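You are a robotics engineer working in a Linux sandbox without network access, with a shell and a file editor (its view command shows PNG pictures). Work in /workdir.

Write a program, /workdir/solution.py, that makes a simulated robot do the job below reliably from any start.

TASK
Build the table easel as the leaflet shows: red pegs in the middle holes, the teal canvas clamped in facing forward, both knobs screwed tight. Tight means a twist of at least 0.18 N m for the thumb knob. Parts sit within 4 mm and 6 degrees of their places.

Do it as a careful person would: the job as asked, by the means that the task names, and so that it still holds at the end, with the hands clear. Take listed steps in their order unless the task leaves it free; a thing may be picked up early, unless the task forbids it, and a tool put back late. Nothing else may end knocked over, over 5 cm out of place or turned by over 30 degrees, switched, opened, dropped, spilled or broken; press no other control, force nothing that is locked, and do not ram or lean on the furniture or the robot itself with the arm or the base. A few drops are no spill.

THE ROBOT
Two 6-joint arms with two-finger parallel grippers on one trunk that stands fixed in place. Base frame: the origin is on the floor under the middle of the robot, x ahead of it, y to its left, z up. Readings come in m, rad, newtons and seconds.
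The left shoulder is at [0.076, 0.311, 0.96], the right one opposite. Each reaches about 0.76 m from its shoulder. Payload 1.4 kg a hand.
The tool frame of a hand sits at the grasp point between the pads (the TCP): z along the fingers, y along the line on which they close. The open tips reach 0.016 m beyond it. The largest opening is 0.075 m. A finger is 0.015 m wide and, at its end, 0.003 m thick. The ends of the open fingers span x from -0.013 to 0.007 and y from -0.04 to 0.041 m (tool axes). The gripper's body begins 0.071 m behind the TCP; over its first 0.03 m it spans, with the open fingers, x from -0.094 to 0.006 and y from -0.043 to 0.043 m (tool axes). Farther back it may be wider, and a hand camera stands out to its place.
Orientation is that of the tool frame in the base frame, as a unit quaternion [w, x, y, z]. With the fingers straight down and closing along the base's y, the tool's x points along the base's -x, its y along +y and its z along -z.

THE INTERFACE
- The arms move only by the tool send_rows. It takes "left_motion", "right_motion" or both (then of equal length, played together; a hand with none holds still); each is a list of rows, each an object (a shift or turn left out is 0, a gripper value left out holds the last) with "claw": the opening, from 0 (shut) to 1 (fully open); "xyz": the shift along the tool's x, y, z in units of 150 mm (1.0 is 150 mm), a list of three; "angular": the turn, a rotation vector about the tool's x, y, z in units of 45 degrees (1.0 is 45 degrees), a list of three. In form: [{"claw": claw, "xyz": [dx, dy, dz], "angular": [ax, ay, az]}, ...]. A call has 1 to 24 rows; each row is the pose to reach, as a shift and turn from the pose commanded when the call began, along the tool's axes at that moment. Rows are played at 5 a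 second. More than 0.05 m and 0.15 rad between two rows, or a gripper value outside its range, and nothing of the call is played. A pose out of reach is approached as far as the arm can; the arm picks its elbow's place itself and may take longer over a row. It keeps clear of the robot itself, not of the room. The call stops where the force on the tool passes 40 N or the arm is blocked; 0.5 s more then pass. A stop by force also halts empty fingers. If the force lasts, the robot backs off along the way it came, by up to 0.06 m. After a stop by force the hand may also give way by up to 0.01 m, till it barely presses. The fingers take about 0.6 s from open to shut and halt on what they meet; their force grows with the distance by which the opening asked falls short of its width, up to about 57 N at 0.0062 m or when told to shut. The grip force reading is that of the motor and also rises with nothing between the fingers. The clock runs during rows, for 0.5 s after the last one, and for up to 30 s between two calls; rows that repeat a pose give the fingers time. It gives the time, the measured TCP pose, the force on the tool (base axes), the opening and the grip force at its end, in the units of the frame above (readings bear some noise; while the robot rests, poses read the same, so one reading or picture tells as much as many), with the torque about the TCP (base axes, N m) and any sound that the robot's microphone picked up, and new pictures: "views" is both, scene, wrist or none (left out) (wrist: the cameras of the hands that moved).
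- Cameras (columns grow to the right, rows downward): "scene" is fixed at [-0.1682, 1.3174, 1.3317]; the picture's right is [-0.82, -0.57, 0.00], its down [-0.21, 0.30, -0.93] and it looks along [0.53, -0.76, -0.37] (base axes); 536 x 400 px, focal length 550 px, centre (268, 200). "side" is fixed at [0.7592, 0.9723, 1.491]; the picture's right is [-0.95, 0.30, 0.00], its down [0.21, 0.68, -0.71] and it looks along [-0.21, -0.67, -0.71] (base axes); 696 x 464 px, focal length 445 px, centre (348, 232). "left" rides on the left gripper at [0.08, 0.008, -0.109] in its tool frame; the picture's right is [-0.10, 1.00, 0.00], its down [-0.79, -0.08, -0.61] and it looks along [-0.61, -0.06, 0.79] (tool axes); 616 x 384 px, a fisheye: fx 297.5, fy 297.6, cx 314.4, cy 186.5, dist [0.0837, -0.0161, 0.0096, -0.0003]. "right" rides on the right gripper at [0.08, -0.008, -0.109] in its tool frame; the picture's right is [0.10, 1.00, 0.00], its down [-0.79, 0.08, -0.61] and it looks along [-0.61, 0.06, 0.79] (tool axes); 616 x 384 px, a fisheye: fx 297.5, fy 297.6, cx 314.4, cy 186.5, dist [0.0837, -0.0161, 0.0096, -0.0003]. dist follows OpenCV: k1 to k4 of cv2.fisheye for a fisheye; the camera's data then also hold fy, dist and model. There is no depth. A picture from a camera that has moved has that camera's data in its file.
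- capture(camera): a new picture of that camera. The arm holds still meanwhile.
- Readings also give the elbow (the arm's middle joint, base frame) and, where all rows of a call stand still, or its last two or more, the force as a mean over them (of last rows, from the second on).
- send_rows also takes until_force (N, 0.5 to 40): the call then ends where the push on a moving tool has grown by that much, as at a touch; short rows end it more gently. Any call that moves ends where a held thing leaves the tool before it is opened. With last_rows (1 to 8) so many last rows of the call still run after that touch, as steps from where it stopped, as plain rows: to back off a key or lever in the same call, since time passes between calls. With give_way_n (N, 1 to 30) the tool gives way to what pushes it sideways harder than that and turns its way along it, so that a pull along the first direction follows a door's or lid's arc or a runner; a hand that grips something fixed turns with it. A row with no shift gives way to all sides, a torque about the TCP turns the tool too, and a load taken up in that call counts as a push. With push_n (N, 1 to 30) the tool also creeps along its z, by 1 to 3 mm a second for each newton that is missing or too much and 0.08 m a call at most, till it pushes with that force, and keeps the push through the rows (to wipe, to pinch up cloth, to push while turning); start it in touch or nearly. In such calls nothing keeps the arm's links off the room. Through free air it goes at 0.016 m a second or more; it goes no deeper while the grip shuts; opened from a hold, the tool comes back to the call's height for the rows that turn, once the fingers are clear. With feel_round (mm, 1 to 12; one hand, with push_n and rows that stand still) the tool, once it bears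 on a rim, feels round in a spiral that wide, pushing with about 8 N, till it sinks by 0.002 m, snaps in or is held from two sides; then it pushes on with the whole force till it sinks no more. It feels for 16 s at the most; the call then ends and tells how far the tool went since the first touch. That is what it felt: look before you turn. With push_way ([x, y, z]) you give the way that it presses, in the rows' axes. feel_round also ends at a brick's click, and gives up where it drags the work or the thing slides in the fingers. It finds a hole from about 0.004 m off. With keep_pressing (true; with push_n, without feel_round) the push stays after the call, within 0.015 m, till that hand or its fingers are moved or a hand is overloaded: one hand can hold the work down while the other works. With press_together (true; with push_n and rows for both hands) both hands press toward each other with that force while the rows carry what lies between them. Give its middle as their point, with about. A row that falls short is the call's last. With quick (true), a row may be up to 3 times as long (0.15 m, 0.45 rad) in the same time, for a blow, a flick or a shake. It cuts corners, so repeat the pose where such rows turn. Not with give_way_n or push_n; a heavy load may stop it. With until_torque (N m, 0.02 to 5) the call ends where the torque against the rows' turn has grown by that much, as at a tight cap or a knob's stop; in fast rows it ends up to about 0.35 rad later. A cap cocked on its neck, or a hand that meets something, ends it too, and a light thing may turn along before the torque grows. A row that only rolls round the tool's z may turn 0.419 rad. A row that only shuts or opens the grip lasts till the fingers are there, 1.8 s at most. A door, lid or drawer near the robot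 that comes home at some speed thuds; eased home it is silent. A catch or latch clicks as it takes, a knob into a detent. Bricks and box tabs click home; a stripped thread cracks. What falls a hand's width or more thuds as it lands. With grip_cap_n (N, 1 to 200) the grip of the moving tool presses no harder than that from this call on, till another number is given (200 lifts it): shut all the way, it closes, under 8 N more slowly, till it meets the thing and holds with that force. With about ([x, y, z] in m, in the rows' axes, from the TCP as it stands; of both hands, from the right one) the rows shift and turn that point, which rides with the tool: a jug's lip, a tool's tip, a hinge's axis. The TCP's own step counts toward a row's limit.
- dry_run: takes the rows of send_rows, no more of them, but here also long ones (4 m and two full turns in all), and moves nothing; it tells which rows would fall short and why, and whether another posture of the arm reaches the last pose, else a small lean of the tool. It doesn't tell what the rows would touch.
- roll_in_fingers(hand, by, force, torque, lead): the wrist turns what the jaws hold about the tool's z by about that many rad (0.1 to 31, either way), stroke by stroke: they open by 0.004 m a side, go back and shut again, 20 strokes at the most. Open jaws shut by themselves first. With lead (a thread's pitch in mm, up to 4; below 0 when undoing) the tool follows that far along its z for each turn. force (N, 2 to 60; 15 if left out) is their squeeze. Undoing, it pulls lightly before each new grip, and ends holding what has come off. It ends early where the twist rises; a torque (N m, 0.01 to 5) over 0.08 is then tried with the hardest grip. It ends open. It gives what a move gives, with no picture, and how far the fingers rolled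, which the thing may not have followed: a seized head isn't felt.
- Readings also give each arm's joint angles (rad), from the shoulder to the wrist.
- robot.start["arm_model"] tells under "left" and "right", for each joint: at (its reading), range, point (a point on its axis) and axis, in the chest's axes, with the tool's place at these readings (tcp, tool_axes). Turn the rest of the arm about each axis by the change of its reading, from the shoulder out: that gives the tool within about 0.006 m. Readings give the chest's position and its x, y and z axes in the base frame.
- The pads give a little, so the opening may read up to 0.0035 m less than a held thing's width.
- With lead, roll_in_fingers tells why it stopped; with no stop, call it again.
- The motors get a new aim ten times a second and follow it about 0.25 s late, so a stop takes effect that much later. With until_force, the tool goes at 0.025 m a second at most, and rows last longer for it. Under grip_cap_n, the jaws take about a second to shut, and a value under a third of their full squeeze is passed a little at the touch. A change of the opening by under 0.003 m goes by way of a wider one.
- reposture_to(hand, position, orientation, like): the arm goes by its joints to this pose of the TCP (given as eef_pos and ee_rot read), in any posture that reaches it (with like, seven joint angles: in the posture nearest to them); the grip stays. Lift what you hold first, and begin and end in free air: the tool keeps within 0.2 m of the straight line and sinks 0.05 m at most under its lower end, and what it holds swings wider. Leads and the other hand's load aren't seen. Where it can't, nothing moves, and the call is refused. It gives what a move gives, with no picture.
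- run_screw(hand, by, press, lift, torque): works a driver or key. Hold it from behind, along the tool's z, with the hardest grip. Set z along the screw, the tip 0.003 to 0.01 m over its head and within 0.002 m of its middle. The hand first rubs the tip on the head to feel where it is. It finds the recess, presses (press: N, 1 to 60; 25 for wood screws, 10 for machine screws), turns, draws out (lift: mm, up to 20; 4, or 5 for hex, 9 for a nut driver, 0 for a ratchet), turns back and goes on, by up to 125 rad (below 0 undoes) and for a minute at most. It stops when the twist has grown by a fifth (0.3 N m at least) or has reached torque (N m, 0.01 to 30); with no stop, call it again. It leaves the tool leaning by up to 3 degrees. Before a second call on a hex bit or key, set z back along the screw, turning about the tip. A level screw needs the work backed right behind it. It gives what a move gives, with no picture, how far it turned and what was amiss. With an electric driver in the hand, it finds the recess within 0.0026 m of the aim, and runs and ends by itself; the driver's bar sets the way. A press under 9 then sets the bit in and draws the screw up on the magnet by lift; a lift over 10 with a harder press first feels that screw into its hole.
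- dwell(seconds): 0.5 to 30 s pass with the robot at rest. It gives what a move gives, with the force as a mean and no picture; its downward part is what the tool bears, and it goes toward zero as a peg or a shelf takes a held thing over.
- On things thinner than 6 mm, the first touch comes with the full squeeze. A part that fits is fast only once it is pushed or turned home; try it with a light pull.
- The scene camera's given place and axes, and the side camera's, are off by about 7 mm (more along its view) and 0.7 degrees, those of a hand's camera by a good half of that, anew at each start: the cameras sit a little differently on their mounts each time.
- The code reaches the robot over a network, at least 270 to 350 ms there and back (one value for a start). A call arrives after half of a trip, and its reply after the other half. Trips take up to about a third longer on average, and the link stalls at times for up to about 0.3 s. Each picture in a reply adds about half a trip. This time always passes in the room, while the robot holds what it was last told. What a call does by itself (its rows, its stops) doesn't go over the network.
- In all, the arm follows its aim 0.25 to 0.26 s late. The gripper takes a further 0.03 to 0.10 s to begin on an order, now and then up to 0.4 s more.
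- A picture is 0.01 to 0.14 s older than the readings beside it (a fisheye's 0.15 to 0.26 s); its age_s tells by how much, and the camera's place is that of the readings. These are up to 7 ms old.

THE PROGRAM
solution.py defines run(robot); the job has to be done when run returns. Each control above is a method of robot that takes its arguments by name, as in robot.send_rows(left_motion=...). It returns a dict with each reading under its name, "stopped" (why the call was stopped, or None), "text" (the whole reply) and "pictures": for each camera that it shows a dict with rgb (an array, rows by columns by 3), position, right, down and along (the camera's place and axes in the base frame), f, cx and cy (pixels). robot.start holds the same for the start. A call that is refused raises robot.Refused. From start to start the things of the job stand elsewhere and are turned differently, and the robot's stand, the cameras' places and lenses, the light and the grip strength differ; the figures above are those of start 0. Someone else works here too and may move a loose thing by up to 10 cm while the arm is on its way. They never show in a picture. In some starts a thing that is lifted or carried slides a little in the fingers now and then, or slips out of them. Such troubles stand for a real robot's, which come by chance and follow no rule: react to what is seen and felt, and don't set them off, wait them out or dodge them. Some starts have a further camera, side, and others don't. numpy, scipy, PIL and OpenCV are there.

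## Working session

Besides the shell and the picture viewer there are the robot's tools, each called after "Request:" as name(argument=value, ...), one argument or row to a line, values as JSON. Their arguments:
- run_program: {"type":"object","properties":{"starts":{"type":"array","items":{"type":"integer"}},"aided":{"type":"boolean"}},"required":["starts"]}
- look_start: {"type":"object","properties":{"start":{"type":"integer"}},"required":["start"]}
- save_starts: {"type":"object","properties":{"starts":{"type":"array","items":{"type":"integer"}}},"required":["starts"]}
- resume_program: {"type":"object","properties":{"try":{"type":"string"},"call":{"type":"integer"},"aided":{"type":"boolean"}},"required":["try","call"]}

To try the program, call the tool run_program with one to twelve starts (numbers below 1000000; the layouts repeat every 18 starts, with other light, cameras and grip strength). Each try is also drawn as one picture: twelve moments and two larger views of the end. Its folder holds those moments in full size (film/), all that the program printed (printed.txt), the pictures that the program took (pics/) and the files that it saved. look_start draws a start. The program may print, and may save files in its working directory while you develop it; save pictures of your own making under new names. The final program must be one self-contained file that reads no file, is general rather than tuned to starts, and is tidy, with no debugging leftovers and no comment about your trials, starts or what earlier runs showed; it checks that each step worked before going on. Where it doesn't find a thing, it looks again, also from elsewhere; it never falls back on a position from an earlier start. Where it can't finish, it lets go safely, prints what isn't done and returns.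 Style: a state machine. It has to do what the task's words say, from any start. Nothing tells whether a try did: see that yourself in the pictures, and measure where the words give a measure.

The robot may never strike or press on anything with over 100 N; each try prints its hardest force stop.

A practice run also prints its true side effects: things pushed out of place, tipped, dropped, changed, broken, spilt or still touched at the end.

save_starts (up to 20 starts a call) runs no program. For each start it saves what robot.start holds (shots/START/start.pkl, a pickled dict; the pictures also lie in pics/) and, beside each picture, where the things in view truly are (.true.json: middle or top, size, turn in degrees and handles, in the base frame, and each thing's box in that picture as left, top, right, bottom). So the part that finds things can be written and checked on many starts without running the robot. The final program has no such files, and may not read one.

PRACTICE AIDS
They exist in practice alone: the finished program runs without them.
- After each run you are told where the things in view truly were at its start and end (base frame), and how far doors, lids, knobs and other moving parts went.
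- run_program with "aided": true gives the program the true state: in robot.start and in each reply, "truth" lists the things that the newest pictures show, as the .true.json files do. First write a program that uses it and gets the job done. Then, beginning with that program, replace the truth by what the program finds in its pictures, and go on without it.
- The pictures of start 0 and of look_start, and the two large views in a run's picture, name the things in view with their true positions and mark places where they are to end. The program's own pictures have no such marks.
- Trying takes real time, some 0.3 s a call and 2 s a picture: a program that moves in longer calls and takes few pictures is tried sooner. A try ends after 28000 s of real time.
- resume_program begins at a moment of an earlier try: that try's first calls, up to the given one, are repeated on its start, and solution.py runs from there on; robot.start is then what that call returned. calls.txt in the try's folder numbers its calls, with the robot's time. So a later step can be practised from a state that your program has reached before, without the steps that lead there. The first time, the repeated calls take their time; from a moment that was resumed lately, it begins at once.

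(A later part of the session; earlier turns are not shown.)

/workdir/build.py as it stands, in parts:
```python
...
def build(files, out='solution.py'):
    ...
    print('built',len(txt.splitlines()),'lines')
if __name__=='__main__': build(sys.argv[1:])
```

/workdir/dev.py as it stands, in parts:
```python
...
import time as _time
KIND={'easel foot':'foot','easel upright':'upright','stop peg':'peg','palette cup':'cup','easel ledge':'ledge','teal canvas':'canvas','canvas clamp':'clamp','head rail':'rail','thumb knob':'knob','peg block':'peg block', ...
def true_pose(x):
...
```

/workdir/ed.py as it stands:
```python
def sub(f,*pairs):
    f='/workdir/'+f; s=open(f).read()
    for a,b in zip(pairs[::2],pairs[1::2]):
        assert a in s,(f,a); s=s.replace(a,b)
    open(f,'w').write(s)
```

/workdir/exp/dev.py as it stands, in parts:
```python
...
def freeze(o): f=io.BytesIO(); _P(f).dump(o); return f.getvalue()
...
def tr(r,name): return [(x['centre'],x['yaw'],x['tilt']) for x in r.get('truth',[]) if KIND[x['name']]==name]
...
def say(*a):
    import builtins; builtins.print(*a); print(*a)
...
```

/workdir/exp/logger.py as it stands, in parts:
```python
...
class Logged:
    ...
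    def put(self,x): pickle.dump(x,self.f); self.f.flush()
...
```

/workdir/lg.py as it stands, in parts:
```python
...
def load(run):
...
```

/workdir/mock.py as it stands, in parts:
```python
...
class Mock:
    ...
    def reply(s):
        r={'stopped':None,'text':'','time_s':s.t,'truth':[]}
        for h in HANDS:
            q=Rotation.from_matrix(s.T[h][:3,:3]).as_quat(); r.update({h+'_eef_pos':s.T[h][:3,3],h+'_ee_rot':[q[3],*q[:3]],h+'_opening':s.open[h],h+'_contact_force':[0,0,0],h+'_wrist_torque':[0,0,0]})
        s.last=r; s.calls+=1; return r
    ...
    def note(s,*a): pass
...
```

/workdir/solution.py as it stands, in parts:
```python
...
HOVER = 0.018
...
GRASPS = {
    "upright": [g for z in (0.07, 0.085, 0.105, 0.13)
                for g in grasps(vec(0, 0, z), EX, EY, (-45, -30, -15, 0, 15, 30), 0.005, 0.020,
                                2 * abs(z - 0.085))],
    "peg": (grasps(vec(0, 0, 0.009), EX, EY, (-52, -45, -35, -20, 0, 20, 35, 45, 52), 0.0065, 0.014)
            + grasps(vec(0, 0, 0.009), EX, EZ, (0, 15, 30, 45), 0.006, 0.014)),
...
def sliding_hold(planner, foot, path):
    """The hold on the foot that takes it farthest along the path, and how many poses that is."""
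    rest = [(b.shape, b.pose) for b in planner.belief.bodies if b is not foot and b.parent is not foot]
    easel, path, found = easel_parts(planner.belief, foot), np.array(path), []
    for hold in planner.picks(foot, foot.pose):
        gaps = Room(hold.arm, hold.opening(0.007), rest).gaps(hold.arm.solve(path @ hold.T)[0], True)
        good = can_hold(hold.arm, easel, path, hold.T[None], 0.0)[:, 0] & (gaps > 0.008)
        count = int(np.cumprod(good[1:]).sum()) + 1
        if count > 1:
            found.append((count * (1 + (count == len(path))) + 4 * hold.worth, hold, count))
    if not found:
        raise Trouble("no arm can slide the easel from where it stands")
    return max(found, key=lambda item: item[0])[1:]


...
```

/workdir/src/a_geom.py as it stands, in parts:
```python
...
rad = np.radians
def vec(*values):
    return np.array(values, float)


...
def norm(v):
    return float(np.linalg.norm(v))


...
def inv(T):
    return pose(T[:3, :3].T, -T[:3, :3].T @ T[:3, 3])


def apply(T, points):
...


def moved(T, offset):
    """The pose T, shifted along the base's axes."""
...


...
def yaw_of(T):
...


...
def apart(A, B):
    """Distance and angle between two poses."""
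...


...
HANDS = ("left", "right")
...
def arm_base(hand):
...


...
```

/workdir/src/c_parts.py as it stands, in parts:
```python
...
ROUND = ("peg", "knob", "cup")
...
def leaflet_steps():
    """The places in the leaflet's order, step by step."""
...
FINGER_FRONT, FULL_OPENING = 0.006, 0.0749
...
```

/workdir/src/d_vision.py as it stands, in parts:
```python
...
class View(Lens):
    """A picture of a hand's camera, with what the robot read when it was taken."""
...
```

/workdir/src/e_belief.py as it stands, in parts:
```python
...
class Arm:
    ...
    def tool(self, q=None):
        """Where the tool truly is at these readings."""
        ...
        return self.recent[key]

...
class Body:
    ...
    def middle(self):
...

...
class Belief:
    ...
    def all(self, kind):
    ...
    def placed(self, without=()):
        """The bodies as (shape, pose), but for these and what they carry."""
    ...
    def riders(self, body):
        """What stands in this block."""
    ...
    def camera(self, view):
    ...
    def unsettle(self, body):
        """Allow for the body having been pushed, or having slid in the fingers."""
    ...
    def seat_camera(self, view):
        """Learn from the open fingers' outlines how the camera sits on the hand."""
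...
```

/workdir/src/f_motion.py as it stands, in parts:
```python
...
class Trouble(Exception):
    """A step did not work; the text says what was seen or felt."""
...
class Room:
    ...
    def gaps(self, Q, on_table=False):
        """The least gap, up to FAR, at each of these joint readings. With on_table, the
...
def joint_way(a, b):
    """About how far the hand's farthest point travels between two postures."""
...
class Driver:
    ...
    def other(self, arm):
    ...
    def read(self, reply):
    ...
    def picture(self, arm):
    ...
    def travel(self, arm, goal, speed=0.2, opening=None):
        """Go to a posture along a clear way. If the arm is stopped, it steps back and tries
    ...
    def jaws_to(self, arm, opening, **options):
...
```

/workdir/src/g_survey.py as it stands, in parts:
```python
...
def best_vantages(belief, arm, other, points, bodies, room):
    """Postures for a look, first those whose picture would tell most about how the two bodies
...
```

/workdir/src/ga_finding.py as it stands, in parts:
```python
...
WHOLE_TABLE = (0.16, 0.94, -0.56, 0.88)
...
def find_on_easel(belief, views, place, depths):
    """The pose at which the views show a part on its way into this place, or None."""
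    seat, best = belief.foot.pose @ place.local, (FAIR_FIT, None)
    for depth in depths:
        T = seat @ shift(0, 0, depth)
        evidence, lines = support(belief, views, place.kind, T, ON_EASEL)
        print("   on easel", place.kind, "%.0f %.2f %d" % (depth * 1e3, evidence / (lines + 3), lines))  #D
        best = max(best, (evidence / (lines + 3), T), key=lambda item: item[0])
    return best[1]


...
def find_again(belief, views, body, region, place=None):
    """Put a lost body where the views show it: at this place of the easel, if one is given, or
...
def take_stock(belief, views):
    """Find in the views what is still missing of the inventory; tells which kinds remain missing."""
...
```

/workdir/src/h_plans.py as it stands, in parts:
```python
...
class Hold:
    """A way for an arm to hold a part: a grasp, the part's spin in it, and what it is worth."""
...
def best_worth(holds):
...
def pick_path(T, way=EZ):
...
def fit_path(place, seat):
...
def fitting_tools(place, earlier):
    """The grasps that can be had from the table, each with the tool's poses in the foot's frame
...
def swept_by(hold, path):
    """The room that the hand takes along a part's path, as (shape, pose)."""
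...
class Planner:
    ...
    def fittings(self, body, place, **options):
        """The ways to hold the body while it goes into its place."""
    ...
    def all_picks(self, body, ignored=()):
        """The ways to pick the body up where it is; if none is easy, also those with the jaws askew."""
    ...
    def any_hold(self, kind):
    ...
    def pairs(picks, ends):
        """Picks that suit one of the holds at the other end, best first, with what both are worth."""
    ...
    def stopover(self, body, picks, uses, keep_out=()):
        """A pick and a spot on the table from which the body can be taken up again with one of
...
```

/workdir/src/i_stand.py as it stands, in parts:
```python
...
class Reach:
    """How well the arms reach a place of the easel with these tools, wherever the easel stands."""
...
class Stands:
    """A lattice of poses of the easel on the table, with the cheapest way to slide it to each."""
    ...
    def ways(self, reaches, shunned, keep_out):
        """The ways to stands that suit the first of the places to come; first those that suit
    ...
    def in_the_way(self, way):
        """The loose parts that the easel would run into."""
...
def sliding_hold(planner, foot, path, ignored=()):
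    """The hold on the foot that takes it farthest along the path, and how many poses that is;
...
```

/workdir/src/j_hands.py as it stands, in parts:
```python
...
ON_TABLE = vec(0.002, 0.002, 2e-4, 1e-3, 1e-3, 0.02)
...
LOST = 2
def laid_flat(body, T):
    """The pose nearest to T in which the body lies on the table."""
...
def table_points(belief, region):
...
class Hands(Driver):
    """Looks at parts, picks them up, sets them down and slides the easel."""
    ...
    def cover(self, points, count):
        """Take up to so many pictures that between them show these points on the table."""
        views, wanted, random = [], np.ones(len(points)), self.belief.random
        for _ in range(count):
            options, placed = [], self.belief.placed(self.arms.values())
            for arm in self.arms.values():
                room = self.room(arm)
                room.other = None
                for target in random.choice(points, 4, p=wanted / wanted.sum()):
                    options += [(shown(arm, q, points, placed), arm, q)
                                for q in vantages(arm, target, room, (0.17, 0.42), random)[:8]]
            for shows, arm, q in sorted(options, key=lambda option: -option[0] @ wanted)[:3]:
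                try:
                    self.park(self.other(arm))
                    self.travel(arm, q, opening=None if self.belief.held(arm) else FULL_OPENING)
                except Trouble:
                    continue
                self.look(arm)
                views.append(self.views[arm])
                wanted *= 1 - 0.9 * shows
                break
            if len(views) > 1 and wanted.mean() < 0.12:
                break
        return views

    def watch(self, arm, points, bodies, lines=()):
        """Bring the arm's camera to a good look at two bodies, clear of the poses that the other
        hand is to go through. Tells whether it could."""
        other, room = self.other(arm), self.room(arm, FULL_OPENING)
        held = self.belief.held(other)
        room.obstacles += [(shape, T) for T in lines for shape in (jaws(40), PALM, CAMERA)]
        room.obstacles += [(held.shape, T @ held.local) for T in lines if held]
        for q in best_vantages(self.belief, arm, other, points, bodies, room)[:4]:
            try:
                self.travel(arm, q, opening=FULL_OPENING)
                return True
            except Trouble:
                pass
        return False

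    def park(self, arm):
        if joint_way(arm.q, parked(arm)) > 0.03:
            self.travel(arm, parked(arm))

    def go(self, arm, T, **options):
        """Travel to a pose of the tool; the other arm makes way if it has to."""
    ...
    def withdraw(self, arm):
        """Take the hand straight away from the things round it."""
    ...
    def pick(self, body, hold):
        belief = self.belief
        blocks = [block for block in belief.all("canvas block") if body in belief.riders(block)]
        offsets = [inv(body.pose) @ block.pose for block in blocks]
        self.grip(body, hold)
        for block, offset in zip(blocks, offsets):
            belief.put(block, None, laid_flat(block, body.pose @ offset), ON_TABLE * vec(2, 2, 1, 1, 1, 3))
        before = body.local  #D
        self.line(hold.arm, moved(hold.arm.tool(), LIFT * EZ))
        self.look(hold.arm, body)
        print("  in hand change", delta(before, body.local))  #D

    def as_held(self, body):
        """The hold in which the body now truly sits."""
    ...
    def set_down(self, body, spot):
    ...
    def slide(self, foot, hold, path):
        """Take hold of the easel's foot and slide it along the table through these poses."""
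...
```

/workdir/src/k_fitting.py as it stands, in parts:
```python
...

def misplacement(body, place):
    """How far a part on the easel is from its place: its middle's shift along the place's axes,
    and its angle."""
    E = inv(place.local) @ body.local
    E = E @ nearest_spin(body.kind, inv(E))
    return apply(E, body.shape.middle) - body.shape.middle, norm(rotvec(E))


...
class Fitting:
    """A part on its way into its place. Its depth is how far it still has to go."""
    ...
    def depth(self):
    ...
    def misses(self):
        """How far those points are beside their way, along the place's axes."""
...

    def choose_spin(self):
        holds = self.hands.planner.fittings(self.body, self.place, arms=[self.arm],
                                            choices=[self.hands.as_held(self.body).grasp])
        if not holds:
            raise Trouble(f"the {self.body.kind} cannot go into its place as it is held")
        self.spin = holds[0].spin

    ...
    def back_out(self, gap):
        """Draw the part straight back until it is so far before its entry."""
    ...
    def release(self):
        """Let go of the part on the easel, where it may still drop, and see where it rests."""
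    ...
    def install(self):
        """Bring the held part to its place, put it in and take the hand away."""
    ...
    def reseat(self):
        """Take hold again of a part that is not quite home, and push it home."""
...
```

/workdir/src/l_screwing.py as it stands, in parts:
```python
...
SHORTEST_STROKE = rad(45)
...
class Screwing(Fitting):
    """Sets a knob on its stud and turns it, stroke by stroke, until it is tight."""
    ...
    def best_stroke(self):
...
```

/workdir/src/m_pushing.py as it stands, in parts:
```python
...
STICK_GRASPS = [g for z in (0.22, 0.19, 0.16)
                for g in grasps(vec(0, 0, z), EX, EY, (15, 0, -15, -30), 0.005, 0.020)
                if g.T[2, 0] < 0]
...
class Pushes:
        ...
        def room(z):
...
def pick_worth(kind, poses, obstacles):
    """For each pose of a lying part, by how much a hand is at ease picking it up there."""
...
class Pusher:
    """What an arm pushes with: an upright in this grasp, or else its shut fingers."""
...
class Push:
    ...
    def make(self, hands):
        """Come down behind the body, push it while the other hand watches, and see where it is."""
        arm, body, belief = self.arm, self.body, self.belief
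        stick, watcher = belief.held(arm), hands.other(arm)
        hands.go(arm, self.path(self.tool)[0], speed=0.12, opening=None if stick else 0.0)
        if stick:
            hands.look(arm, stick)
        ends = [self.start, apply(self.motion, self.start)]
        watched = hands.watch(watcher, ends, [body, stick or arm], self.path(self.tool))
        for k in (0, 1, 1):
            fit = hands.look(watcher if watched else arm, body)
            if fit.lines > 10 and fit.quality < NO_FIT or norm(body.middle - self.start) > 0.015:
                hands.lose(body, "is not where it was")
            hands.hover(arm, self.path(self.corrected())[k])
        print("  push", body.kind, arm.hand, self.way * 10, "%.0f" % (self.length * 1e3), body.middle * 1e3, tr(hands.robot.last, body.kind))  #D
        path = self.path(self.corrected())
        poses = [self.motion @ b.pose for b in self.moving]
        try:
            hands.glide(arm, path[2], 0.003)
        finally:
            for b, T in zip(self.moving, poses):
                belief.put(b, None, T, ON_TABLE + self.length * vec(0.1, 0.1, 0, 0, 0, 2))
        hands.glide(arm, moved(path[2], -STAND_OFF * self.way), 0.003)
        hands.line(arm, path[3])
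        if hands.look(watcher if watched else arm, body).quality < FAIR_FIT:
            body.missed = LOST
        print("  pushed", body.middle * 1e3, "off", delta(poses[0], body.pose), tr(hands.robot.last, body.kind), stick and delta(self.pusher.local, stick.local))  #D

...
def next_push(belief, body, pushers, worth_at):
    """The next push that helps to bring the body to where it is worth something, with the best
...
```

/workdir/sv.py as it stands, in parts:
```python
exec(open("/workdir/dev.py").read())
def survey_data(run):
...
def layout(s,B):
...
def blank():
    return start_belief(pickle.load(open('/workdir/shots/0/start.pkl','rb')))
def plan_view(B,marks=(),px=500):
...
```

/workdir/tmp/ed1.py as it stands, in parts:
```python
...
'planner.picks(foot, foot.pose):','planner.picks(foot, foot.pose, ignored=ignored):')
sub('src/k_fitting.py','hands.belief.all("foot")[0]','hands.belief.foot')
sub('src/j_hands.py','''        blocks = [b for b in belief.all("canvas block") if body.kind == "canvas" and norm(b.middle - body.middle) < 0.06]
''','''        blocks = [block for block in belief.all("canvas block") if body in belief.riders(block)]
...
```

```bash
cd /workdir; python3 - <<'E'
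from ed import sub
sub('src/m_pushing.py','''        stick, watcher = belief.held(arm), hands.other(arm)
        hands.go(arm, self.path(self.tool)[0], speed=0.12, opening=None if stick else 0.0)
        if stick:
            hands.look(arm, stick)
        ends = [self.start, apply(self.motion, self.start)]
        watched = hands.watch(watcher, ends, [body, stick or arm], self.path(self.tool))
        for k in (0, 1, 1):
            fit = hands.look(watcher if watched else arm, body)
''','''        stick, watcher = belief.held(arm), arm
        hands.go(arm, self.path(self.tool)[0], speed=0.12, opening=None if stick else 0.0)
        if stick:
            hands.look(arm, stick)
            ends = [self.start, apply(self.motion, self.start)]
            if hands.watch(hands.other(arm), ends, [body, stick], self.path(self.tool)):
                watcher = hands.other(arm)
        for k in (0, 1, 1):
            fit = hands.look(watcher, body)
''','hands.look(watcher if watched else arm, body)','hands.look(watcher, body)')
E
cat > src/n_job.py <<'E'
from m_pushing import *

# ---------------------------------------------------------------- the job, as a state machine

MOST_TROUBLES, MOST_STEPS = 9, 40
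DEPTH_ALLOWED, SIDE_ALLOWED, TURN_ALLOWED = 0.0025, 0.0025, rad(4)
BLOCK_SHIFT, BLOCK_TURN = 0.035, rad(20)


class State(enum.Enum):
    """Each state is the method of Job with its name, and returns the next state."""
    SURVEY = "find all things on the table"
    CHOOSE = "decide what is to be done next"
    SEARCH = "look for a thing that is not where it was"
    SWEEP = "push a part to where a hand can take it"
    ARRANGE = "slide the easel to where the hands can work on it"
    CLEAR = "move a part out of the way"
    FETCH = "pick up the next part"
    PUT_DOWN = "put a held part back on the table"
    FIT = "put the held part into its place"
    CHECK = "see whether the part is home, and push it home if not"
    TIGHTEN = "screw a knob tight"
    TIDY = "push a block back to where it stood"
    INSPECT = "look the finished easel over"
    RECOVER = "get the hands free after a trouble"
    LEAVE = "let go, take the hands away and report"
    DONE = "done"


class Job:
    def __init__(self, robot):
        self.robot, self.hands = robot, Hands(robot)
        self.belief, self.planner, self.arms = self.hands.belief, self.hands.planner, self.hands.arms
        self.steps = leaflet_steps()
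        self.places = sum(self.steps, [])
        self.place, self.hold, self.fitting, self.obstacle = self.places[0], None, None, None
        self.homes, self.shunned, self.keep_out, self.arranged = {}, [], [], False
        self.count = collections.Counter()

    def run(self):
        state = State.SURVEY
        while state is not State.DONE:
            self.count["steps", self.place] += 1
            self.note(state)  #D
            try:
                state = getattr(self, state.name.lower())()
            except Exception as trouble:
                print(f"Trouble while trying to {state.value}: {trouble}")
                self.explain(trouble)  #D
                self.count["troubles", self.place] += 1
                state = State.LEAVE if self.worn_out() else State.RECOVER

    def worn_out(self):
        return (self.count["troubles", self.place] > MOST_TROUBLES
                or self.count["steps", self.place] > MOST_STEPS * (1 + (self.place is self.places[0])))

    # ---- what is known

    def held(self):
        return next((body for body in self.belief.bodies if isinstance(body.parent, Arm)), None)

    def loose(self, kind):
        return [body for body in self.belief.all(kind) if body.parent is None]

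    def open_places(self):
        """The places of the leaflet's current step that are still to be done."""
        return next(filter(None, ([place for place in step if not place.done] for step in self.steps)), [])

    def is_home(self, place):
        offset, angle = misplacement(place.body, place)
        print("  misplacement", place.kind, offset * 1e3, "%.1f" % np.degrees(angle))  #D
        side = max(abs(offset[0]), abs(offset[1]) - 0.001) * (place.kind == "canvas")
        return offset[2] < DEPTH_ALLOWED and side < SIDE_ALLOWED and (angle < TURN_ALLOWED or place.kind in ROUND)

    def gone_by_then(self, body):
        """What will be out of the way, or can be moved away, when the body's turn comes."""
        later = body.kind in ("clamp", "rail", "knob", "cup")
        return self.planner.movable(body) + self.belief.all("canvas") * later

    def out_of_reach(self):
        """The parts that no hand can pick up where they lie."""
        return [body for kind in ("canvas", "peg", "clamp", "rail", "knob", "cup") for body in self.loose(kind)
                if best_worth(self.planner.all_picks(body, self.gone_by_then(body))) < 0.35]

    def homeness(self, block, poses):
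        """Above 0 for the poses that are near enough to where the block stood at first."""
        E = inv(self.homes[block]) @ poses
        return np.minimum(1 - np.linalg.norm(E[..., :2, 3], axis=-1) / BLOCK_SHIFT,
                          1 - np.arcsin(np.abs(E[..., 1, 0])) / BLOCK_TURN)

    def strayed_blocks(self):
        return [block for block in self.homes if self.homeness(block, block.pose) < 0
                and not self.belief.riders(block)]

    # ---- looking

    def survey(self):
        hands, belief = self.hands, self.belief
        views = []
        if not belief.bodies:
            if hands.reply is self.robot.start:
                views = [View(self.arms, hand, self.robot.start["pictures"][hand]) for hand in HANDS]
            for view in views:
                belief.seat_camera(view)
            for arm in list(self.arms.values())[::-1]:
                hands.park(hands.other(arm))
                for posture in SURVEY[arm.hand]:
                    hands.travel(arm, rad(posture))
                    views.append(hands.picture(arm))
        for count in (0, 4, 6):
            views += hands.cover(table_points(belief, WHOLE_TABLE), count)
            missing = take_stock(belief, views)
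            hands.read(hands.reply)
            if not set(missing) - {"leaflet", "peg block"}:
                self.homes = {block: block.pose for block in belief.bodies if "block" in block.kind}
                return State.CHOOSE
        raise Trouble("not found: " + ", ".join(missing))

    def search(self):
        hands, belief = self.hands, self.belief
        body = max((b for b in belief.bodies if b.missed >= LOST), key=lambda b: (b.kind == "foot", b.shape.radius))
        place = next((p for p in self.places if p.body is body), None)
        if not place and body.kind == self.place.kind and norm(body.middle - self.seat(self.place)[:3, 3]) < 0.25:
            place = self.place
        views = []
        if place:
            arm = min(self.arms.values(), key=lambda a: norm(body.middle - arm_base(a.hand)))
            views = hands.views_of(arm, [belief.foot, body], self.seat(place)[:3, 3])
        x, y, _ = body.middle
        for region in ((x - 0.15, x + 0.15, y - 0.15, y + 0.15), WHOLE_TABLE):
            views += hands.cover(table_points(belief, region), 3 if region is not WHOLE_TABLE else 8)
            margin = body.shape.radius * vec(-1, 1, -1, 1)
            found = find_again(belief, views, body, region + margin, place)
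            hands.read(hands.reply)
            if found:
                break
        print("  search", body.kind, found, body.middle * 1e3, "on easel" * (body.parent is belief.foot), tr(hands.robot.last, body.kind))  #D
        body.missed = 0
        if place:
            place.body, place.done = body if body.parent is belief.foot else None, place.done and body.parent is belief.foot
        if not found and body.kind == self.place.kind:
            raise Trouble(f"the {body.kind} is nowhere to be seen")
        return State.CHOOSE

    # ---- deciding

    def seat(self, place):
        return self.belief.foot.pose @ place.local

    def choose(self):
        if not self.homes:
            return State.SURVEY
        if self.worn_out():
            return State.LEAVE
        if any(body.missed >= LOST for body in self.belief.bodies):
            return State.SEARCH
        places = self.open_places()
        if places and self.place not in places:
            self.place, self.shunned = places[0], []
        if self.place is self.places[0] and not self.count["swept"] and not any(p.body for p in self.places):
            return State.SWEEP
        if self.held():
            return State.PUT_DOWN
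        if places and self.place.body:
            return State.TIGHTEN if self.place.kind == "knob" else State.CHECK
        if self.strayed_blocks() and self.count["tidied"] < 8:
            return State.TIDY
        return State.FETCH if places else State.INSPECT

    # ---- getting parts and easel within reach

    def sweep(self):
        belief, stick = self.belief, self.held()
        far = self.out_of_reach()
        print("  far", [(b.kind, b.middle * 1e3) for b in far])  #D
        for body in far * (self.count["pushes"] < 20):
            pushed = belief.all("canvas block")[0] if body.kind == "canvas" else body
            offset = inv(laid_flat(pushed, pushed.pose)) @ body.pose if pushed is not body else np.eye(4)
            obstacles = belief.placed([body, pushed, *self.gone_by_then(body), *self.arms.values()])
            options = [[Pusher(arm, grasp) for grasp in STICK_GRASPS] for arm in self.arms.values()]
            if stick:
                options.insert(0, [Pusher(stick.parent, self.hands.as_held(stick).grasp)])
            for pushers in options:
                push = next_push(belief, pushed, pushers,
                                 lambda poses: pick_worth(body.kind, poses @ offset, obstacles))
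                if push:
                    self.count["pushes"] += 1
                    return self.start_push(push, stick, pushers is options[0])
        self.count["swept"] += 1
        return State.CHOOSE

    def start_push(self, push, stick, as_held):
        """Make the push if its stick is in the hand; if not, work toward that."""
        uses = [Hold(push.arm, push.pusher.grasp, np.eye(4), 1.0)]
        if stick and as_held:
            push.make(self.hands)
        elif stick:
            self.put_away(stick, uses)
        elif not self.take(self.loose("upright"), uses, STICK_GRASPS):
            self.count["swept"] += 1
        return State.CHOOSE

    def take(self, bodies, uses, more=()):
        """Pick one of the bodies up with one of these holds, or else put it where that can be
        done. Tells whether either was possible."""
        planner = self.planner
        picks = {body: planner.all_picks(body) + (planner.picks(body, body.pose, choices=more) if more else [])
                 for body in bodies}
        options = [(*pair, None, body) for body in bodies for pair in planner.pairs(picks[body], uses)[:1]]
        if max((option[0] for option in options), default=0) < 0.8:
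            for body in bodies:
                stop = planner.stopover(body, picks[body], uses, self.keep_out) if picks[body] else None
                if stop:
                    options.append((stop[0] - 0.2 - 0.3 * self.count["stops", body] - (body.kind == "canvas"), *stop[1:], body))
        if not options:
            return False
        worth, hold, spot, body = max(options, key=lambda option: option[0])
        print("  take", body.kind, "%.2f" % worth, hold.arm.hand, (GRASPS[body.kind] + list(more)).index(hold.grasp), "skew %.0f" % np.degrees(hold.skew), "" if spot is None else spot[:3, 3] * 1e3)  #D
        self.pick(body, hold)
        if spot is not None:
            self.count["stops", body] += 1
            self.hands.set_down(body, spot)
        return True

    def pick(self, body, hold):
        self.hold = body, hold.arm, hold.grasp
        self.hands.pick(body, hold)

    def put_away(self, body, uses):
        held = [self.hands.as_held(body)]
        stop = (self.planner.stopover(body, held, uses, self.keep_out)
                or self.planner.stopover(body, held, self.planner.any_hold(body.kind) + held))
        if not stop:
            raise Trouble(f"there is no spot on the table for the {body.kind}")
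        self.hands.set_down(body, stop[2])

    def put_down(self):
        body = self.held()
        uses = self.planner.fittings(body, self.place) if body.kind == self.place.kind else []
        self.put_away(body, uses or self.planner.any_hold(body.kind))
        return State.CHOOSE

    def fetch(self):
        planner, bodies = self.planner, self.loose(self.place.kind)
        options = {place: planner.fittings(bodies[0], place) for place in self.open_places() if not place.body}
        if best_worth(options[self.place]) < 0.35 < max(map(best_worth, options.values())):
            self.place = max(options, key=lambda place: best_worth(options[place]))
        uses, arranged, self.arranged = options[self.place], self.arranged, False
        if self.place.kind == "canvas":
            grasps = {(hold.arm, hold.grasp) for hold in planner.all_picks(bodies[0], planner.movable(bodies[0]))}
            uses = [hold for hold in uses if (hold.arm, hold.grasp) in grasps] or uses * arranged
        print("  fetch", self.place.kind, "%.2f" % best_worth(uses), arranged)  #D
        if best_worth(uses) < (0.1 if arranged else 0.35) or not arranged and self.prospect(lenient=True) < 0:
            return self.unblock(bodies, fitting=True) if arranged else State.ARRANGE
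        if not self.take(bodies, uses):
            return self.unblock(bodies, fitting=False)
        return State.FIT if self.held() else State.CHOOSE

    def unblock(self, bodies, fitting):
        """Find what keeps the hands from picking up or from fitting a part, and have it moved."""
        planner, options = self.planner, []
        for body in bodies:
            movable = [b for b in planner.movable(body) if not fitting or b.kind != "foot"]
            holds = planner.fittings(body, self.place, ignored=movable) if fitting else planner.all_picks(body, movable)
            path = fit_path(self.place, self.seat(self.place)) if fitting else pick_path(body.pose)
            for hold in holds[:12]:
                blockers = planner.blockers(body, hold, path)
                if blockers:
                    options.append((hold.worth - 0.3 * len(blockers), blockers, swept_by(hold, path)))
        if not options:
            self.shunned.append(self.belief.foot.pose)
            raise Trouble(f"no hand can bring the {self.place.kind} to its place")
        _, blockers, self.keep_out = max(options, key=lambda option: option[0])
        self.obstacle = min(blockers, key=lambda b: (b.kind == "foot", b.middle[0]))
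        return State.ARRANGE if self.obstacle.kind == "foot" else State.CLEAR

    def clear(self):
        body, planner = self.obstacle, self.planner
        picks = planner.all_picks(body)
        stop = picks and planner.stopover(body, picks, planner.any_hold(body.kind), self.keep_out)
        print("  clear", body.kind, stop and stop[2][:3, 3] * 1e3)  #D
        if not stop:
            self.shunned += [self.goal] if self.goal is not None else []
            raise Trouble(f"the {body.kind} is in the way and cannot be moved")
        self.pick(body, stop[1])
        self.hands.set_down(body, stop[2])
        return State.CHOOSE

    def prospect(self, lenient):
        """Above 0 if the current place can be worked on with the easel standing as it does;
        if lenient, once the loose parts are moved out of the way."""
        planner, place = self.planner, self.place
        body = place.body or self.loose(place.kind)[0]
        if place.kind == "knob":
            stroke = Screwing(self.hands, body, place).best_stroke()
            if place.body or stroke.length < 1.6 * SHORTEST_STROKE:
                return stroke.length - 1.6 * SHORTEST_STROKE
        ignored = [b for b in planner.movable(body) if b.kind != "foot"] * lenient
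        uses = planner.fittings(body, place, ignored=ignored)
        if place.kind == "canvas":
            return max([worth for worth, _ in planner.pairs(planner.all_picks(body, ignored), uses)] + [0]) - 0.35
        return best_worth(uses) - 0.35

    def reach(self, place):
        tools = fitting_tools(place, self.places[:self.places.index(place)])
        tools = {arm: tools for arm in self.arms.values()}
        for canvas in self.loose("canvas") * (place.kind == "canvas"):
            grasps = {(hold.arm, hold.grasp) for hold in self.planner.all_picks(canvas, self.planner.movable(canvas))}
            if grasps:
                tools = {arm: [tool for tool in its if (arm, tool[0]) in grasps] for arm, its in tools.items()}
        return Reach(tools)

    def best_way(self, stands):
        """The way to a stand that suits the current place, if possible with nothing to move aside."""
        foot, options = self.belief.foot, []
        todo = [self.place] + [place for place in self.places if not place.done and place is not self.place]
        now = foot.local
        for way in itertools.islice(stands.ways([self.reach(place) for place in todo], self.shunned, self.keep_out), 12):
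            foot.local = way[-1]
            try:
                merit = sum(self.prospect(lenient) > 0 for lenient in (True, False))
            finally:
                foot.local = now
            print("   way", len(way), way[-1][:2, 3] * 1e3, "%.0f" % np.degrees(yaw_of(way[-1])), merit, [b.kind for b in stands.in_the_way(way)])  #D
            options.append((merit - 0.15 * len(options), way))
            if merit == 2:
                break
        if not options:
            raise Trouble("the easel cannot be slid to a better stand")
        return max(options, key=lambda option: option[0])[1]

    def arrange(self):
        foot, planner = self.belief.foot, self.planner
        stands = Stands(self.belief, foot)
        way = self.best_way(stands)
        self.goal, blockers = way[-1], stands.in_the_way(way)
        swept = [(shape, T @ local) for T in way[::2] + way[-1:] for shape, local in stands.easel]
        while len(way) > 1 and not blockers:
            found = sliding_hold(planner, foot, way)
            if not found:
                found = sliding_hold(planner, foot, way, planner.movable(foot))
                blockers = found and planner.blockers(foot, found[0], pick_path(foot.pose) + way[:found[1]])
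                if not blockers:
                    self.shunned.append(way[-1])
                    raise Trouble("no hand can slide the easel that way")
                swept += swept_by(found[0], way[:found[1]])
                break
            hold, count = found
            print("  slide", hold.arm.hand, GRASPS["foot"].index(hold.grasp), count, "of", len(way))  #D
            self.hold = foot, hold.arm, hold.grasp
            self.hands.slide(foot, hold, way[:count])
            way = way[count - 1:]
            if apart(foot.pose, way[0])[0] > 0.015 or apart(foot.pose, way[0])[1] > rad(10):
                return State.CHOOSE
        if blockers:
            self.obstacle, self.keep_out = min(blockers, key=lambda b: b.middle[0]), swept
            return State.CLEAR
        self.arranged, self.keep_out = True, []
        return State.CHOOSE

    # ---- building

    def fit(self):
        self.fitting = (Screwing if self.place.kind == "knob" else Fitting)(self.hands, self.held(), self.place)
        self.fitting.install()
        self.keep_out = []
        return State.CHOOSE

    def check(self):
        place = self.place
        self.fitting = Fitting(self.hands, place.body, place)
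        if not self.is_home(place):
            self.fitting.look_over()
        if self.is_home(place) or self.count["reseated", place] == 3:
            place.done = True
        elif place.body.missed < LOST:
            self.count["reseated", place] += 1
            self.fitting.reseat()
        return State.CHOOSE

    def tighten(self):
        self.fitting = Screwing(self.hands, self.place.body, self.place)
        try:
            self.fitting.tighten()
        except Unsuited:
            self.shunned.append(self.belief.foot.pose)
            return State.ARRANGE
        self.place.done = True
        return State.CHOOSE

    def tidy(self):
        block = self.strayed_blocks()[0]
        self.count["tidied"] += 1
        for arm in sorted(self.arms.values(), key=lambda a: norm(block.middle - arm_base(a.hand))):
            push = next_push(self.belief, block, [Pusher(arm)], lambda poses: self.homeness(block, poses) - 0.3)
            if push:
                push.make(self.hands)
                break
        return State.CHOOSE

    def inspect(self):
        belief = self.belief
        for arm in self.arms.values():
            self.hands.park(self.hands.other(arm))
            self.hands.views_of(arm, [belief.foot, belief.all("canvas")[0]], belief.all("canvas")[0].middle, 1)
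        amiss = [place for place in self.places if not self.is_home(place) or place.body.missed >= LOST]
        self.count["inspections"] += 1
        if amiss and self.count["inspections"] < 3:
            for place in amiss:
                place.done = False
            return State.CHOOSE
        return State.LEAVE

    # ---- when something has gone wrong, and at the end

    def recover(self):
        hands, belief, body, fitting = self.hands, self.belief, self.held(), self.fitting
        if self.hold:
            self.planner.failed[self.hold] += 1
        self.hold = self.fitting = None
        if body and body.parent.opening < 0.004:
            belief.put(body, None, laid_flat(body, body.pose), ON_TABLE)
            body.missed = LOST
        elif body and fitting and fitting.body is body and fitting.entered:
            fitting.release()
        elif body and fitting and fitting.body is body and fitting.at_entry():
            fitting.back_out(HOVER)
        for arm in self.arms.values():
            if not belief.held(arm) and arm.opening < 0.004:
                hands.jaws_to(arm, 0.02)
            if hands.room(arm).gaps(arm.q)[0] < 0.012:
                hands.withdraw(arm)
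        return State.CHOOSE

    def leave(self):
        for step in (self.recover, lambda: self.held() and self.put_down(),
                     *(functools.partial(self.hands.park, arm) for arm in self.arms.values())):
            try:
                step()
            except Exception as trouble:
                print(f"Trouble while leaving: {trouble}")
        undone = [place.kind for place in self.places if not place.done or not self.is_home(place)]
        undone += [f"{block.kind} back in its place" for block in self.strayed_blocks()]
        print("Not done: " + ", ".join(undone) if undone else "The easel is built.")
        return State.DONE


def run(robot):
    Job(robot).run()
E
python3 - <<'E'
from ed import sub
sub('src/n_job.py','self.homes, self.shunned, self.keep_out, self.arranged = {}, [], [], False','self.homes, self.shunned, self.keep_out, self.goal, self.arranged = {}, [], [], None, False')
sub('src/j_hands.py','''    def park(self, arm):''','''    def views_of(self, arm, bodies, point, count=2):
        """Look at two bodies, near this point, from up to so many sides."""
        views = []
        for _ in range(count):
            if self.watch(arm, [point], bodies, shunned=[view.q for view in views]):
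                self.look(arm, bodies[1])
                views.append(self.views[arm])
        return views

    def park(self, arm):''','def watch(self, arm, points, bodies, lines=()):','def watch(self, arm, points, bodies, lines=(), shunned=()):',
'''        for q in best_vantages(self.belief, arm, other, points, bodies, room)[:4]:
            try:
                self.travel(arm, q, opening=FULL_OPENING)''','''        postures = best_vantages(self.belief, arm, other, points, bodies, room)
        for q in [q for q in postures if all(joint_way(q, old) > 0.12 for old in shunned)][:4]:
            try:
                self.travel(arm, q, opening=None if self.belief.held(arm) else FULL_OPENING)''')
sub('src/k_fitting.py','''    def choose_spin(self):''','''    def look_over(self):
        """Look at the part on the easel with each hand's camera."""
        self.belief.unsettle(self.body)
        for arm in self.hands.arms.values():
            self.hands.views_of(arm, [self.foot, self.body], self.body.middle, 1)

    def at_entry(self):
        return self.depth() < self.place.entry + HOVER and np.abs(self.misses()).max() < 0.015

    def choose_spin(self):''')
E
cat > exp/job.py <<'E'
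def _note(self,state):
    print('==',state.name,self.place.kind,self.places.index(self.place),'call',self.robot.calls,'t %.0f'%self.hands.reply['time_s'],'cpu %.0f'%_time.process_time())
    if state in (State.FETCH,State.ARRANGE,State.SWEEP,State.SEARCH,State.RECOVER,State.CHECK,State.TIGHTEN,State.TIDY,State.CLEAR,State.PUT_DOWN) and not getattr(self.robot,'mock',0):
        self.robot.note('job',(self.robot.calls,state.name,freeze(self)))
    if STOP(self,state): raise SystemExit
def _explain(self,e):
    import builtins
    builtins.print('T%d %s %s: %s'%(self.robot.calls,self.place.kind,type(e).__name__,e)) if not getattr(self.robot,'mock',0) else 0
    if not isinstance(e,Trouble): print(traceback.format_exc())
    else: print('   at',' < '.join('%s:%d'%(f.name,f.lineno) for f in traceback.extract_tb(e.__traceback__)[:0:-1]))
Job.note=_note; Job.explain=_explain
STOP=lambda job,state: False
def main(R):
    J=Job(R)
    try: J.run()
    except SystemExit: pass
    say('end: t %.0f'%J.hands.reply['time_s'],'done',sum(p.done for p in J.places),'of',len(J.places))
E
cat > b.sh <<'E'
#!/bin/bash
cd /workdir; python3 build.py src/*.py exp/logger.py exp/dev.py exp/job.py $@
E
cat > dry.py <<'E'
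# dry run of the whole job on true layouts, with a kinematic robot and perfect sight
exec(open('/workdir/sv.py').read().replace('exec(open("/workdir/dev.py").read())',open('/workdir/mock.py').read()))
exec(open('/workdir/exp/job.py').read())
import sys,types
Mock.mock=1
class OK: quality=1.0; lines=50
def look(self,arm,needed=None): self.views[arm]=types.SimpleNamespace(q=arm.q); return OK
Hands.look=look
_close=Hands.close_on
def close_on(self,body,arm,tool,width,skew=0.0):
    self.robot.width=lambda h:width-0.001; _close(self,body,arm,tool,width,skew); self.robot.width=lambda h:0.0
Hands.close_on=close_on
_tk=Screwing.turn_knob
def turn_knob(self,depth,speed):
    a,_=_tk(self,depth,speed); return (0.1,True) if depth<0.0002 and self.body.parent is self.foot else (a,False)
Screwing.turn_knob=turn_knob
_adv=Screwing.advance
Screwing.advance=lambda self,goal,*a:_adv(self,max(goal,0.004),*a)
def dry(s,until=None):
    global STOP
    st=pickle.load(open('/workdir/shots/0/start.pkl','rb')); R=Mock(st); R.width=lambda h:0.0; J=Job(R); B=J.belief; layout(s,B)
    J.homes={b:b.pose for b in B.bodies if 'block' in b.kind}
    J.survey=lambda:State.CHOOSE
    for a in J.arms.values(): J.hands.park(a)
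    STOP=until or (lambda j,s:False)
    try: J.run()
    except SystemExit: pass
    return J
if __name__=='__main__':
    np.set_printoptions(precision=1,suppress=True,linewidth=200,formatter={'float':lambda x:'%6.1f'%x})
    for s in map(int,sys.argv[1:]):
        _p=print; f=open('/workdir/tmp/dry%d.txt'%s,'w'); import builtins
        print=lambda *a,**k: builtins.print(*a,file=f,flush=True)
        t=_time.process_time(); J=dry(s); print=_p
        L=open('/workdir/tmp/dry%d.txt'%s).read().splitlines()
        cnt=lambda w:sum(l.startswith(w) for l in L)
        print(s,'cpu %.0f robot %.0f'%(_time.process_time()-t,J.robot.t),'push',cnt('  push '),'slide',cnt('  slide'),'clear',cnt('  clear'),'take',cnt('  take'),'troubles',cnt('Trouble'),L[-1],flush=True)
E
export OMP_NUM_THREADS=1 OPENBLAS_NUM_THREADS=1; (timeout 500 python3 dry.py 1 &  timeout 500 python3 dry.py 0; wait) 2>&1 | tail -30; grep -v "^ adv\|^seen\|^lined\|^ in\|  slid \|opening\|grip miss\|in hand\|turned\|^released\|entered" tmp/dry1.txt | head -100
```

```text
0 cpu 97 robot 514 push 2 slide 2 clear 0 take 8 troubles 11 Not done: ledge, canvas, clamp, rail, knob, knob, cup, cup
1 cpu 156 robot 1037 push 0 slide 4 clear 0 take 15 troubles 0 The easel is built.
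== SURVEY upright 0 call 2 t 7 cpu 2
== CHOOSE upright 0 call 2 t 7 cpu 2
== SWEEP upright 0 call 2 t 7 cpu 2
  far []
== CHOOSE upright 0 call 2 t 7 cpu 5
== FETCH upright 0 call 2 t 7 cpu 5
  fetch upright 0.98 False
  take upright 1.06 left 29 skew 0 
== FIT upright 0 call 7 t 21 cpu 5
== CHOOSE upright 0 call 17 t 51 cpu 8
== CHECK upright 0 call 17 t 51 cpu 8
  misplacement upright [   0.0    0.0   -0.0] 0.0
  misplacement upright [   0.0    0.0   -0.0] 0.0
== CHOOSE upright 0 call 17 t 51 cpu 8
== FETCH upright 1 call 17 t 51 cpu 8
  fetch upright 0.98 False
  take upright 1.08 left 19 skew 0 [ 336.1  400.4  747.0]
== CHOOSE upright 1 call 29 t 86 cpu 11
== FETCH upright 1 call 29 t 86 cpu 11
  fetch upright 0.98 False
  take upright 1.35 left 15 skew 0 
== FIT upright 1 call 34 t 98 cpu 11
== CHOOSE upright 1 call 44 t 128 cpu 14
== CHECK upright 1 call 44 t 128 cpu 14
  misplacement upright [  -0.0    0.0   -0.0] 0.0
  misplacement upright [  -0.0    0.0   -0.0] 0.0
== CHOOSE upright 1 call 44 t 128 cpu 14
== FETCH peg 2 call 44 t 128 cpu 14
  fetch peg -1.00 False
== ARRANGE peg 2 call 44 t 128 cpu 15
   way 16 [ 454.0  145.0] -56 2 []
  slide left 71 11 of 16
   route 3 2.0 s [  10.7   30.0]
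   route 3 1.3 s [  20.3   15.4]
  easel at [   1.1   -1.1    0.0    0.0    0.0    0.1]
  slide left 9 6 of 6
   route 3 1.9 s [  25.2    6.1]
  easel at [  -0.5    2.3    0.0    0.0    0.0    0.5]
== CHOOSE peg 2 call 78 t 205 cpu 42
== FETCH peg 2 call 78 t 205 cpu 42
  fetch peg 0.84 True
  take peg 0.78 right 20 skew 0 [ 359.2 -207.2  747.0]
== CHOOSE peg 2 call 90 t 241 cpu 49
== FETCH peg 2 call 90 t 241 cpu 49
  fetch peg 0.84 False
  take peg 1.04 left 34 skew 0 
   route 3 1.2 s [  30.0   20.2]
== FIT peg 2 call 97 t 264 cpu 53
== CHOOSE peg 2 call 107 t 292 cpu 54
== CHECK peg 2 call 107 t 292 cpu 54
  misplacement peg [  -0.0   -0.0   -0.0] 0.0
  misplacement peg [  -0.0   -0.0   -0.0] 0.0
== CHOOSE peg 2 call 107 t 292 cpu 54
== FETCH peg 3 call 107 t 292 cpu 54
  fetch peg 0.85 False
  take peg 1.10 right 34 skew 0 
== FIT peg 3 call 113 t 310 cpu 56
== CHOOSE peg 3 call 122 t 337 cpu 58
== CHECK peg 3 call 122 t 337 cpu 58
  misplacement peg [  -0.0   -0.0   -0.0] 0.0
  misplacement peg [  -0.0   -0.0   -0.0] 0.0
== CHOOSE peg 3 call 122 t 337 cpu 58
== FETCH ledge 4 call 122 t 337 cpu 58
  fetch ledge 0.85 False
  take ledge 1.16 left 51 skew 0 
== FIT ledge 4 call 128 t 356 cpu 58
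== CHOOSE ledge 4 call 150 t 424 cpu 60
== CHECK ledge 4 call 150 t 424 cpu 60
  misplacement ledge [  -0.0   -0.0   -0.0] 0.0
  misplacement ledge [  -0.0   -0.0   -0.0] 0.0
== CHOOSE ledge 4 call 150 t 424 cpu 60
== FETCH canvas 5 call 150 t 424 cpu 60
  fetch canvas 0.76 False
== ARRANGE canvas 5 call 150 t 424 cpu 61
   way 1 [ 455.6  146.7] -55 0 []
   way 4 [ 455.6  191.7] -55 0 []
   way 4 [ 500.6  146.7] -55 0 []
   way 3 [ 470.6  146.7] -35 0 []
   way 6 [ 530.6  146.7] -35 0 []
   way 4 [ 500.6  176.7] -35 0 []
   way 5 [ 440.6  161.7] -15 0 []
   way 4 [ 455.6  191.7] -35 0 []
   way 7 [ 545.6  161.7] -15 0 []
   way 9 [ 545.6  146.7] 5 0 []
   way 5 [ 485.6  206.7] -15 0 []
   way 9 [ 530.6  146.7] 25 0 []
== CHOOSE canvas 5 call 150 t 424 cpu 92
== FETCH canvas 5 call 150 t 424 cpu 92
  fetch canvas 0.76 True
== ARRANGE canvas 5 call 150 t 424 cpu 94
   way 6 [ 425.6  176.7] -5 0 []
   way 6 [ 425.6  221.7] -5 2 []
  slide right 30 6 of 6
  easel at [   0.4    0.3    0.0    0.0    0.0   -0.3]
== CHOOSE canvas 5 call 164 t 458 cpu 112
== FETCH canvas 5 call 164 t 458 cpu 112
  fetch canvas 0.73 True
  take canvas 0.99 left 21 skew 16 
== FIT canvas 5 call 172 t 483 cpu 114
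   route 3 1.1 s [  20.0    1.0]
```

```bash
cd /workdir; cat > f.sh <<'E'
#!/bin/bash
grep -v "^ adv\|^seen\|^lined\|^ in\|  slid \|opening\|grip miss\|in hand\|turned\|^released\|entered\|== CHOOSE\|misplacement\|== CHECK\|  look \|cand \|teal\|^ ring" $@
E
chmod +x f.sh; ./f.sh tmp/dry0.txt | cut -c1-200 | head -90; ./f.sh tmp/dry1.txt | tail -42
```

```text
== SURVEY upright 0 call 2 t 7 cpu 2
== SWEEP upright 0 call 2 t 7 cpu 2
  far [('peg', array([ 740.0,   46.0,  747.0])), ('knob', array([ 742.0,  -78.0,  750.0]))]
   plan peg 2 [0 5] to 682 195 112 worth 0.53
  take upright 0.26 left 52 skew 0 [ 656.4  408.9  747.0]
== SWEEP upright 0 call 14 t 40 cpu 8
  far [('peg', array([ 740.0,   46.0,  747.0])), ('knob', array([ 742.0,  -78.0,  750.0]))]
   plan peg 2 [0 9] to 682 195 112 worth 0.53
  take upright 0.98 left 49 skew 0 
== SWEEP upright 0 call 19 t 52 cpu 11
  far [('peg', array([ 740.0,   46.0,  747.0])), ('knob', array([ 742.0,  -78.0,  750.0]))]
   plan peg 2 [0 9] to 682 195 112 worth 0.53
   route 4 1.1 s [  30.0   21.5]
  push peg left [  -3.7    9.3    0.0] 100 [ 740.0   46.0  747.0] []
  pushed [ 702.5  138.7  747.0] off [   0.0    0.0    0.0    0.0    0.0    0.0] [] [   0.0   -0.0   -0.0    0.0    0.0    0.0]
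== SWEEP upright 0 call 30 t 91 cpu 15
  far [('knob', array([ 742.0,  -78.0,  750.0]))]
   plan knob 1 [4 9] to 692 -165 180 worth 0.50
  push knob left [  -5.0   -8.7    0.0] 100 [ 742.0  -78.0  750.0] []
  pushed [ 692.0 -164.6  750.0] off [   0.0    0.0    0.0    0.0    0.0    0.0] [] [   0.0   -0.0   -0.0    0.0    0.0    0.0]
== SWEEP upright 0 call 41 t 130 cpu 18
  far []
== PUT_DOWN upright 0 call 41 t 130 cpu 19
Trouble while trying to put a held part back on the table: there is no spot on the table for the upright
   at put_away:234 < put_down:240
== RECOVER upright 0 call 41 t 130 cpu 20
== PUT_DOWN upright 0 call 41 t 130 cpu 20
   route 4 2.5 s [  17.0   17.1]
== FETCH upright 0 call 49 t 155 cpu 24
  fetch upright 1.00 False
  take upright 1.34 left 15 skew 0 
== FIT upright 0 call 54 t 168 cpu 25
== FETCH upright 1 call 65 t 199 cpu 27
  fetch upright 1.00 False
  take upright 1.28 left 31 skew 0 
== FIT upright 1 call 72 t 221 cpu 27
   route 4 1.8 s [  28.9   18.0]
== FETCH peg 2 call 83 t 255 cpu 31
  fetch peg 0.84 False
  take peg 0.89 right 6 skew 0 [ 533.6  -79.0  747.0]
== FETCH peg 2 call 96 t 292 cpu 36
  fetch peg 0.84 False
  take peg 1.09 left 34 skew 0 
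== FIT peg 2 call 103 t 314 cpu 39
== FETCH peg 3 call 114 t 346 cpu 42
  fetch peg 0.84 False
== ARRANGE peg 3 call 114 t 346 cpu 44
   way 12 [ 528.0  281.0] 16 2 []
  slide left 32 10 of 12
  easel at [   1.3    1.2    0.0    0.0    0.0   -0.1]
  slide left 9 3 of 3
   route 4 1.8 s [  26.4    6.1]
  easel at [   0.5   -0.3    0.0    0.0    0.0   -0.3]
== FETCH peg 3 call 143 t 412 cpu 65
  fetch peg 0.69 True
  take peg 0.65 left 15 skew -24 [ 487.8  448.3  747.0]
   route 4 2.8 s [   9.2   21.1]
   route 4 1.4 s [  30.0   30.0]
== FETCH peg 3 call 156 t 450 cpu 72
  fetch peg 0.69 False
  take peg 1.02 left 9 skew 0 
== FIT peg 3 call 161 t 462 cpu 73
   route 4 12.4 s [  30.0    4.6]
== FETCH ledge 4 call 172 t 494 cpu 88
  fetch ledge 0.90 False
Trouble while trying to pick up the next part: no hand can bring the ledge to its place
   at unblock:272 < fetch:256
== RECOVER ledge 4 call 172 t 494 cpu 89
== FETCH ledge 4 call 173 t 497 cpu 90
  fetch ledge 0.90 False
Trouble while trying to pick up the next part: no hand can bring the ledge to its place
   at unblock:272 < fetch:256
== RECOVER ledge 4 call 173 t 497 cpu 91
== FETCH ledge 4 call 174 t 499 cpu 92
  fetch ledge 0.90 False
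Trouble while trying to pick up the next part: no hand can bring the ledge to its place
   at unblock:272 < fetch:256
== RECOVER ledge 4 call 174 t 499 cpu 92
== FETCH ledge 4 call 175 t 501 cpu 93
  fetch ledge 0.90 False
Trouble while trying to pick up the next part: no hand can bring the ledge to its place
   at unblock:272 < fetch:256
== RECOVER ledge 4 call 175 t 501 cpu 94
== FETCH ledge 4 call 175 t 501 cpu 94
  fetch ledge 0.90 False
Trouble while trying to pick up the next part: no hand can bring the ledge to its place
   at unblock:272 < fetch:256
== RECOVER ledge 4 call 175 t 501 cpu 95
== FETCH ledge 4 call 175 t 501 cpu 95
  fetch ledge 0.90 False
== FETCH clamp 6 call 183 t 513 cpu 116
  fetch clamp 0.96 False
  take clamp 1.06 right 63 skew 0 [ 465.4  -82.9  740.0]
== FETCH clamp 6 call 195 t 547 cpu 118
  fetch clamp 0.96 False
  take clamp 1.34 left 85 skew 0 
== FIT clamp 6 call 202 t 569 cpu 119
== FETCH rail 7 call 220 t 619 cpu 121
  fetch rail 0.99 False
  take rail 1.38 left 13 skew 0 
== FIT rail 7 call 227 t 642 cpu 122
== FETCH knob 8 call 239 t 675 cpu 124
  fetch knob 0.99 False
  take knob 1.38 left 7 skew 0 
   route 5 1.8 s [  30.0   10.3]
== FIT knob 8 call 246 t 696 cpu 127
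== TIGHTEN knob 8 call 260 t 743 cpu 130
  stroke left [ 294.0  414.0   35.0]
== FETCH knob 9 call 277 t 787 cpu 131
  fetch knob 0.99 False
  take knob 1.30 left 11 skew 0 
== FIT knob 9 call 282 t 802 cpu 132
== TIGHTEN knob 9 call 294 t 837 cpu 134
  stroke left [ 300.0  420.0   45.0]
== FETCH cup 10 call 312 t 886 cpu 135
  fetch cup 0.73 False
  take cup 1.07 right 9 skew 0 
== FIT cup 10 call 318 t 907 cpu 136
   route 4 7.3 s [  30.0    9.2]
== FETCH cup 11 call 328 t 935 cpu 146
  fetch cup -1.00 False
== ARRANGE cup 11 call 328 t 935 cpu 146
   way 6 [ 456.0  147.0] -56 2 []
  slide right 30 6 of 6
  easel at [  -0.3    1.4    0.0    0.0    0.0    0.3]
== FETCH cup 11 call 342 t 967 cpu 152
  fetch cup 0.73 True
  take cup 1.06 right 9 skew 0 
== FIT cup 11 call 347 t 982 cpu 153
== INSPECT cup 11 call 356 t 1008 cpu 155
== LEAVE cup 11 call 361 t 1031 cpu 158
The easel is built.
```

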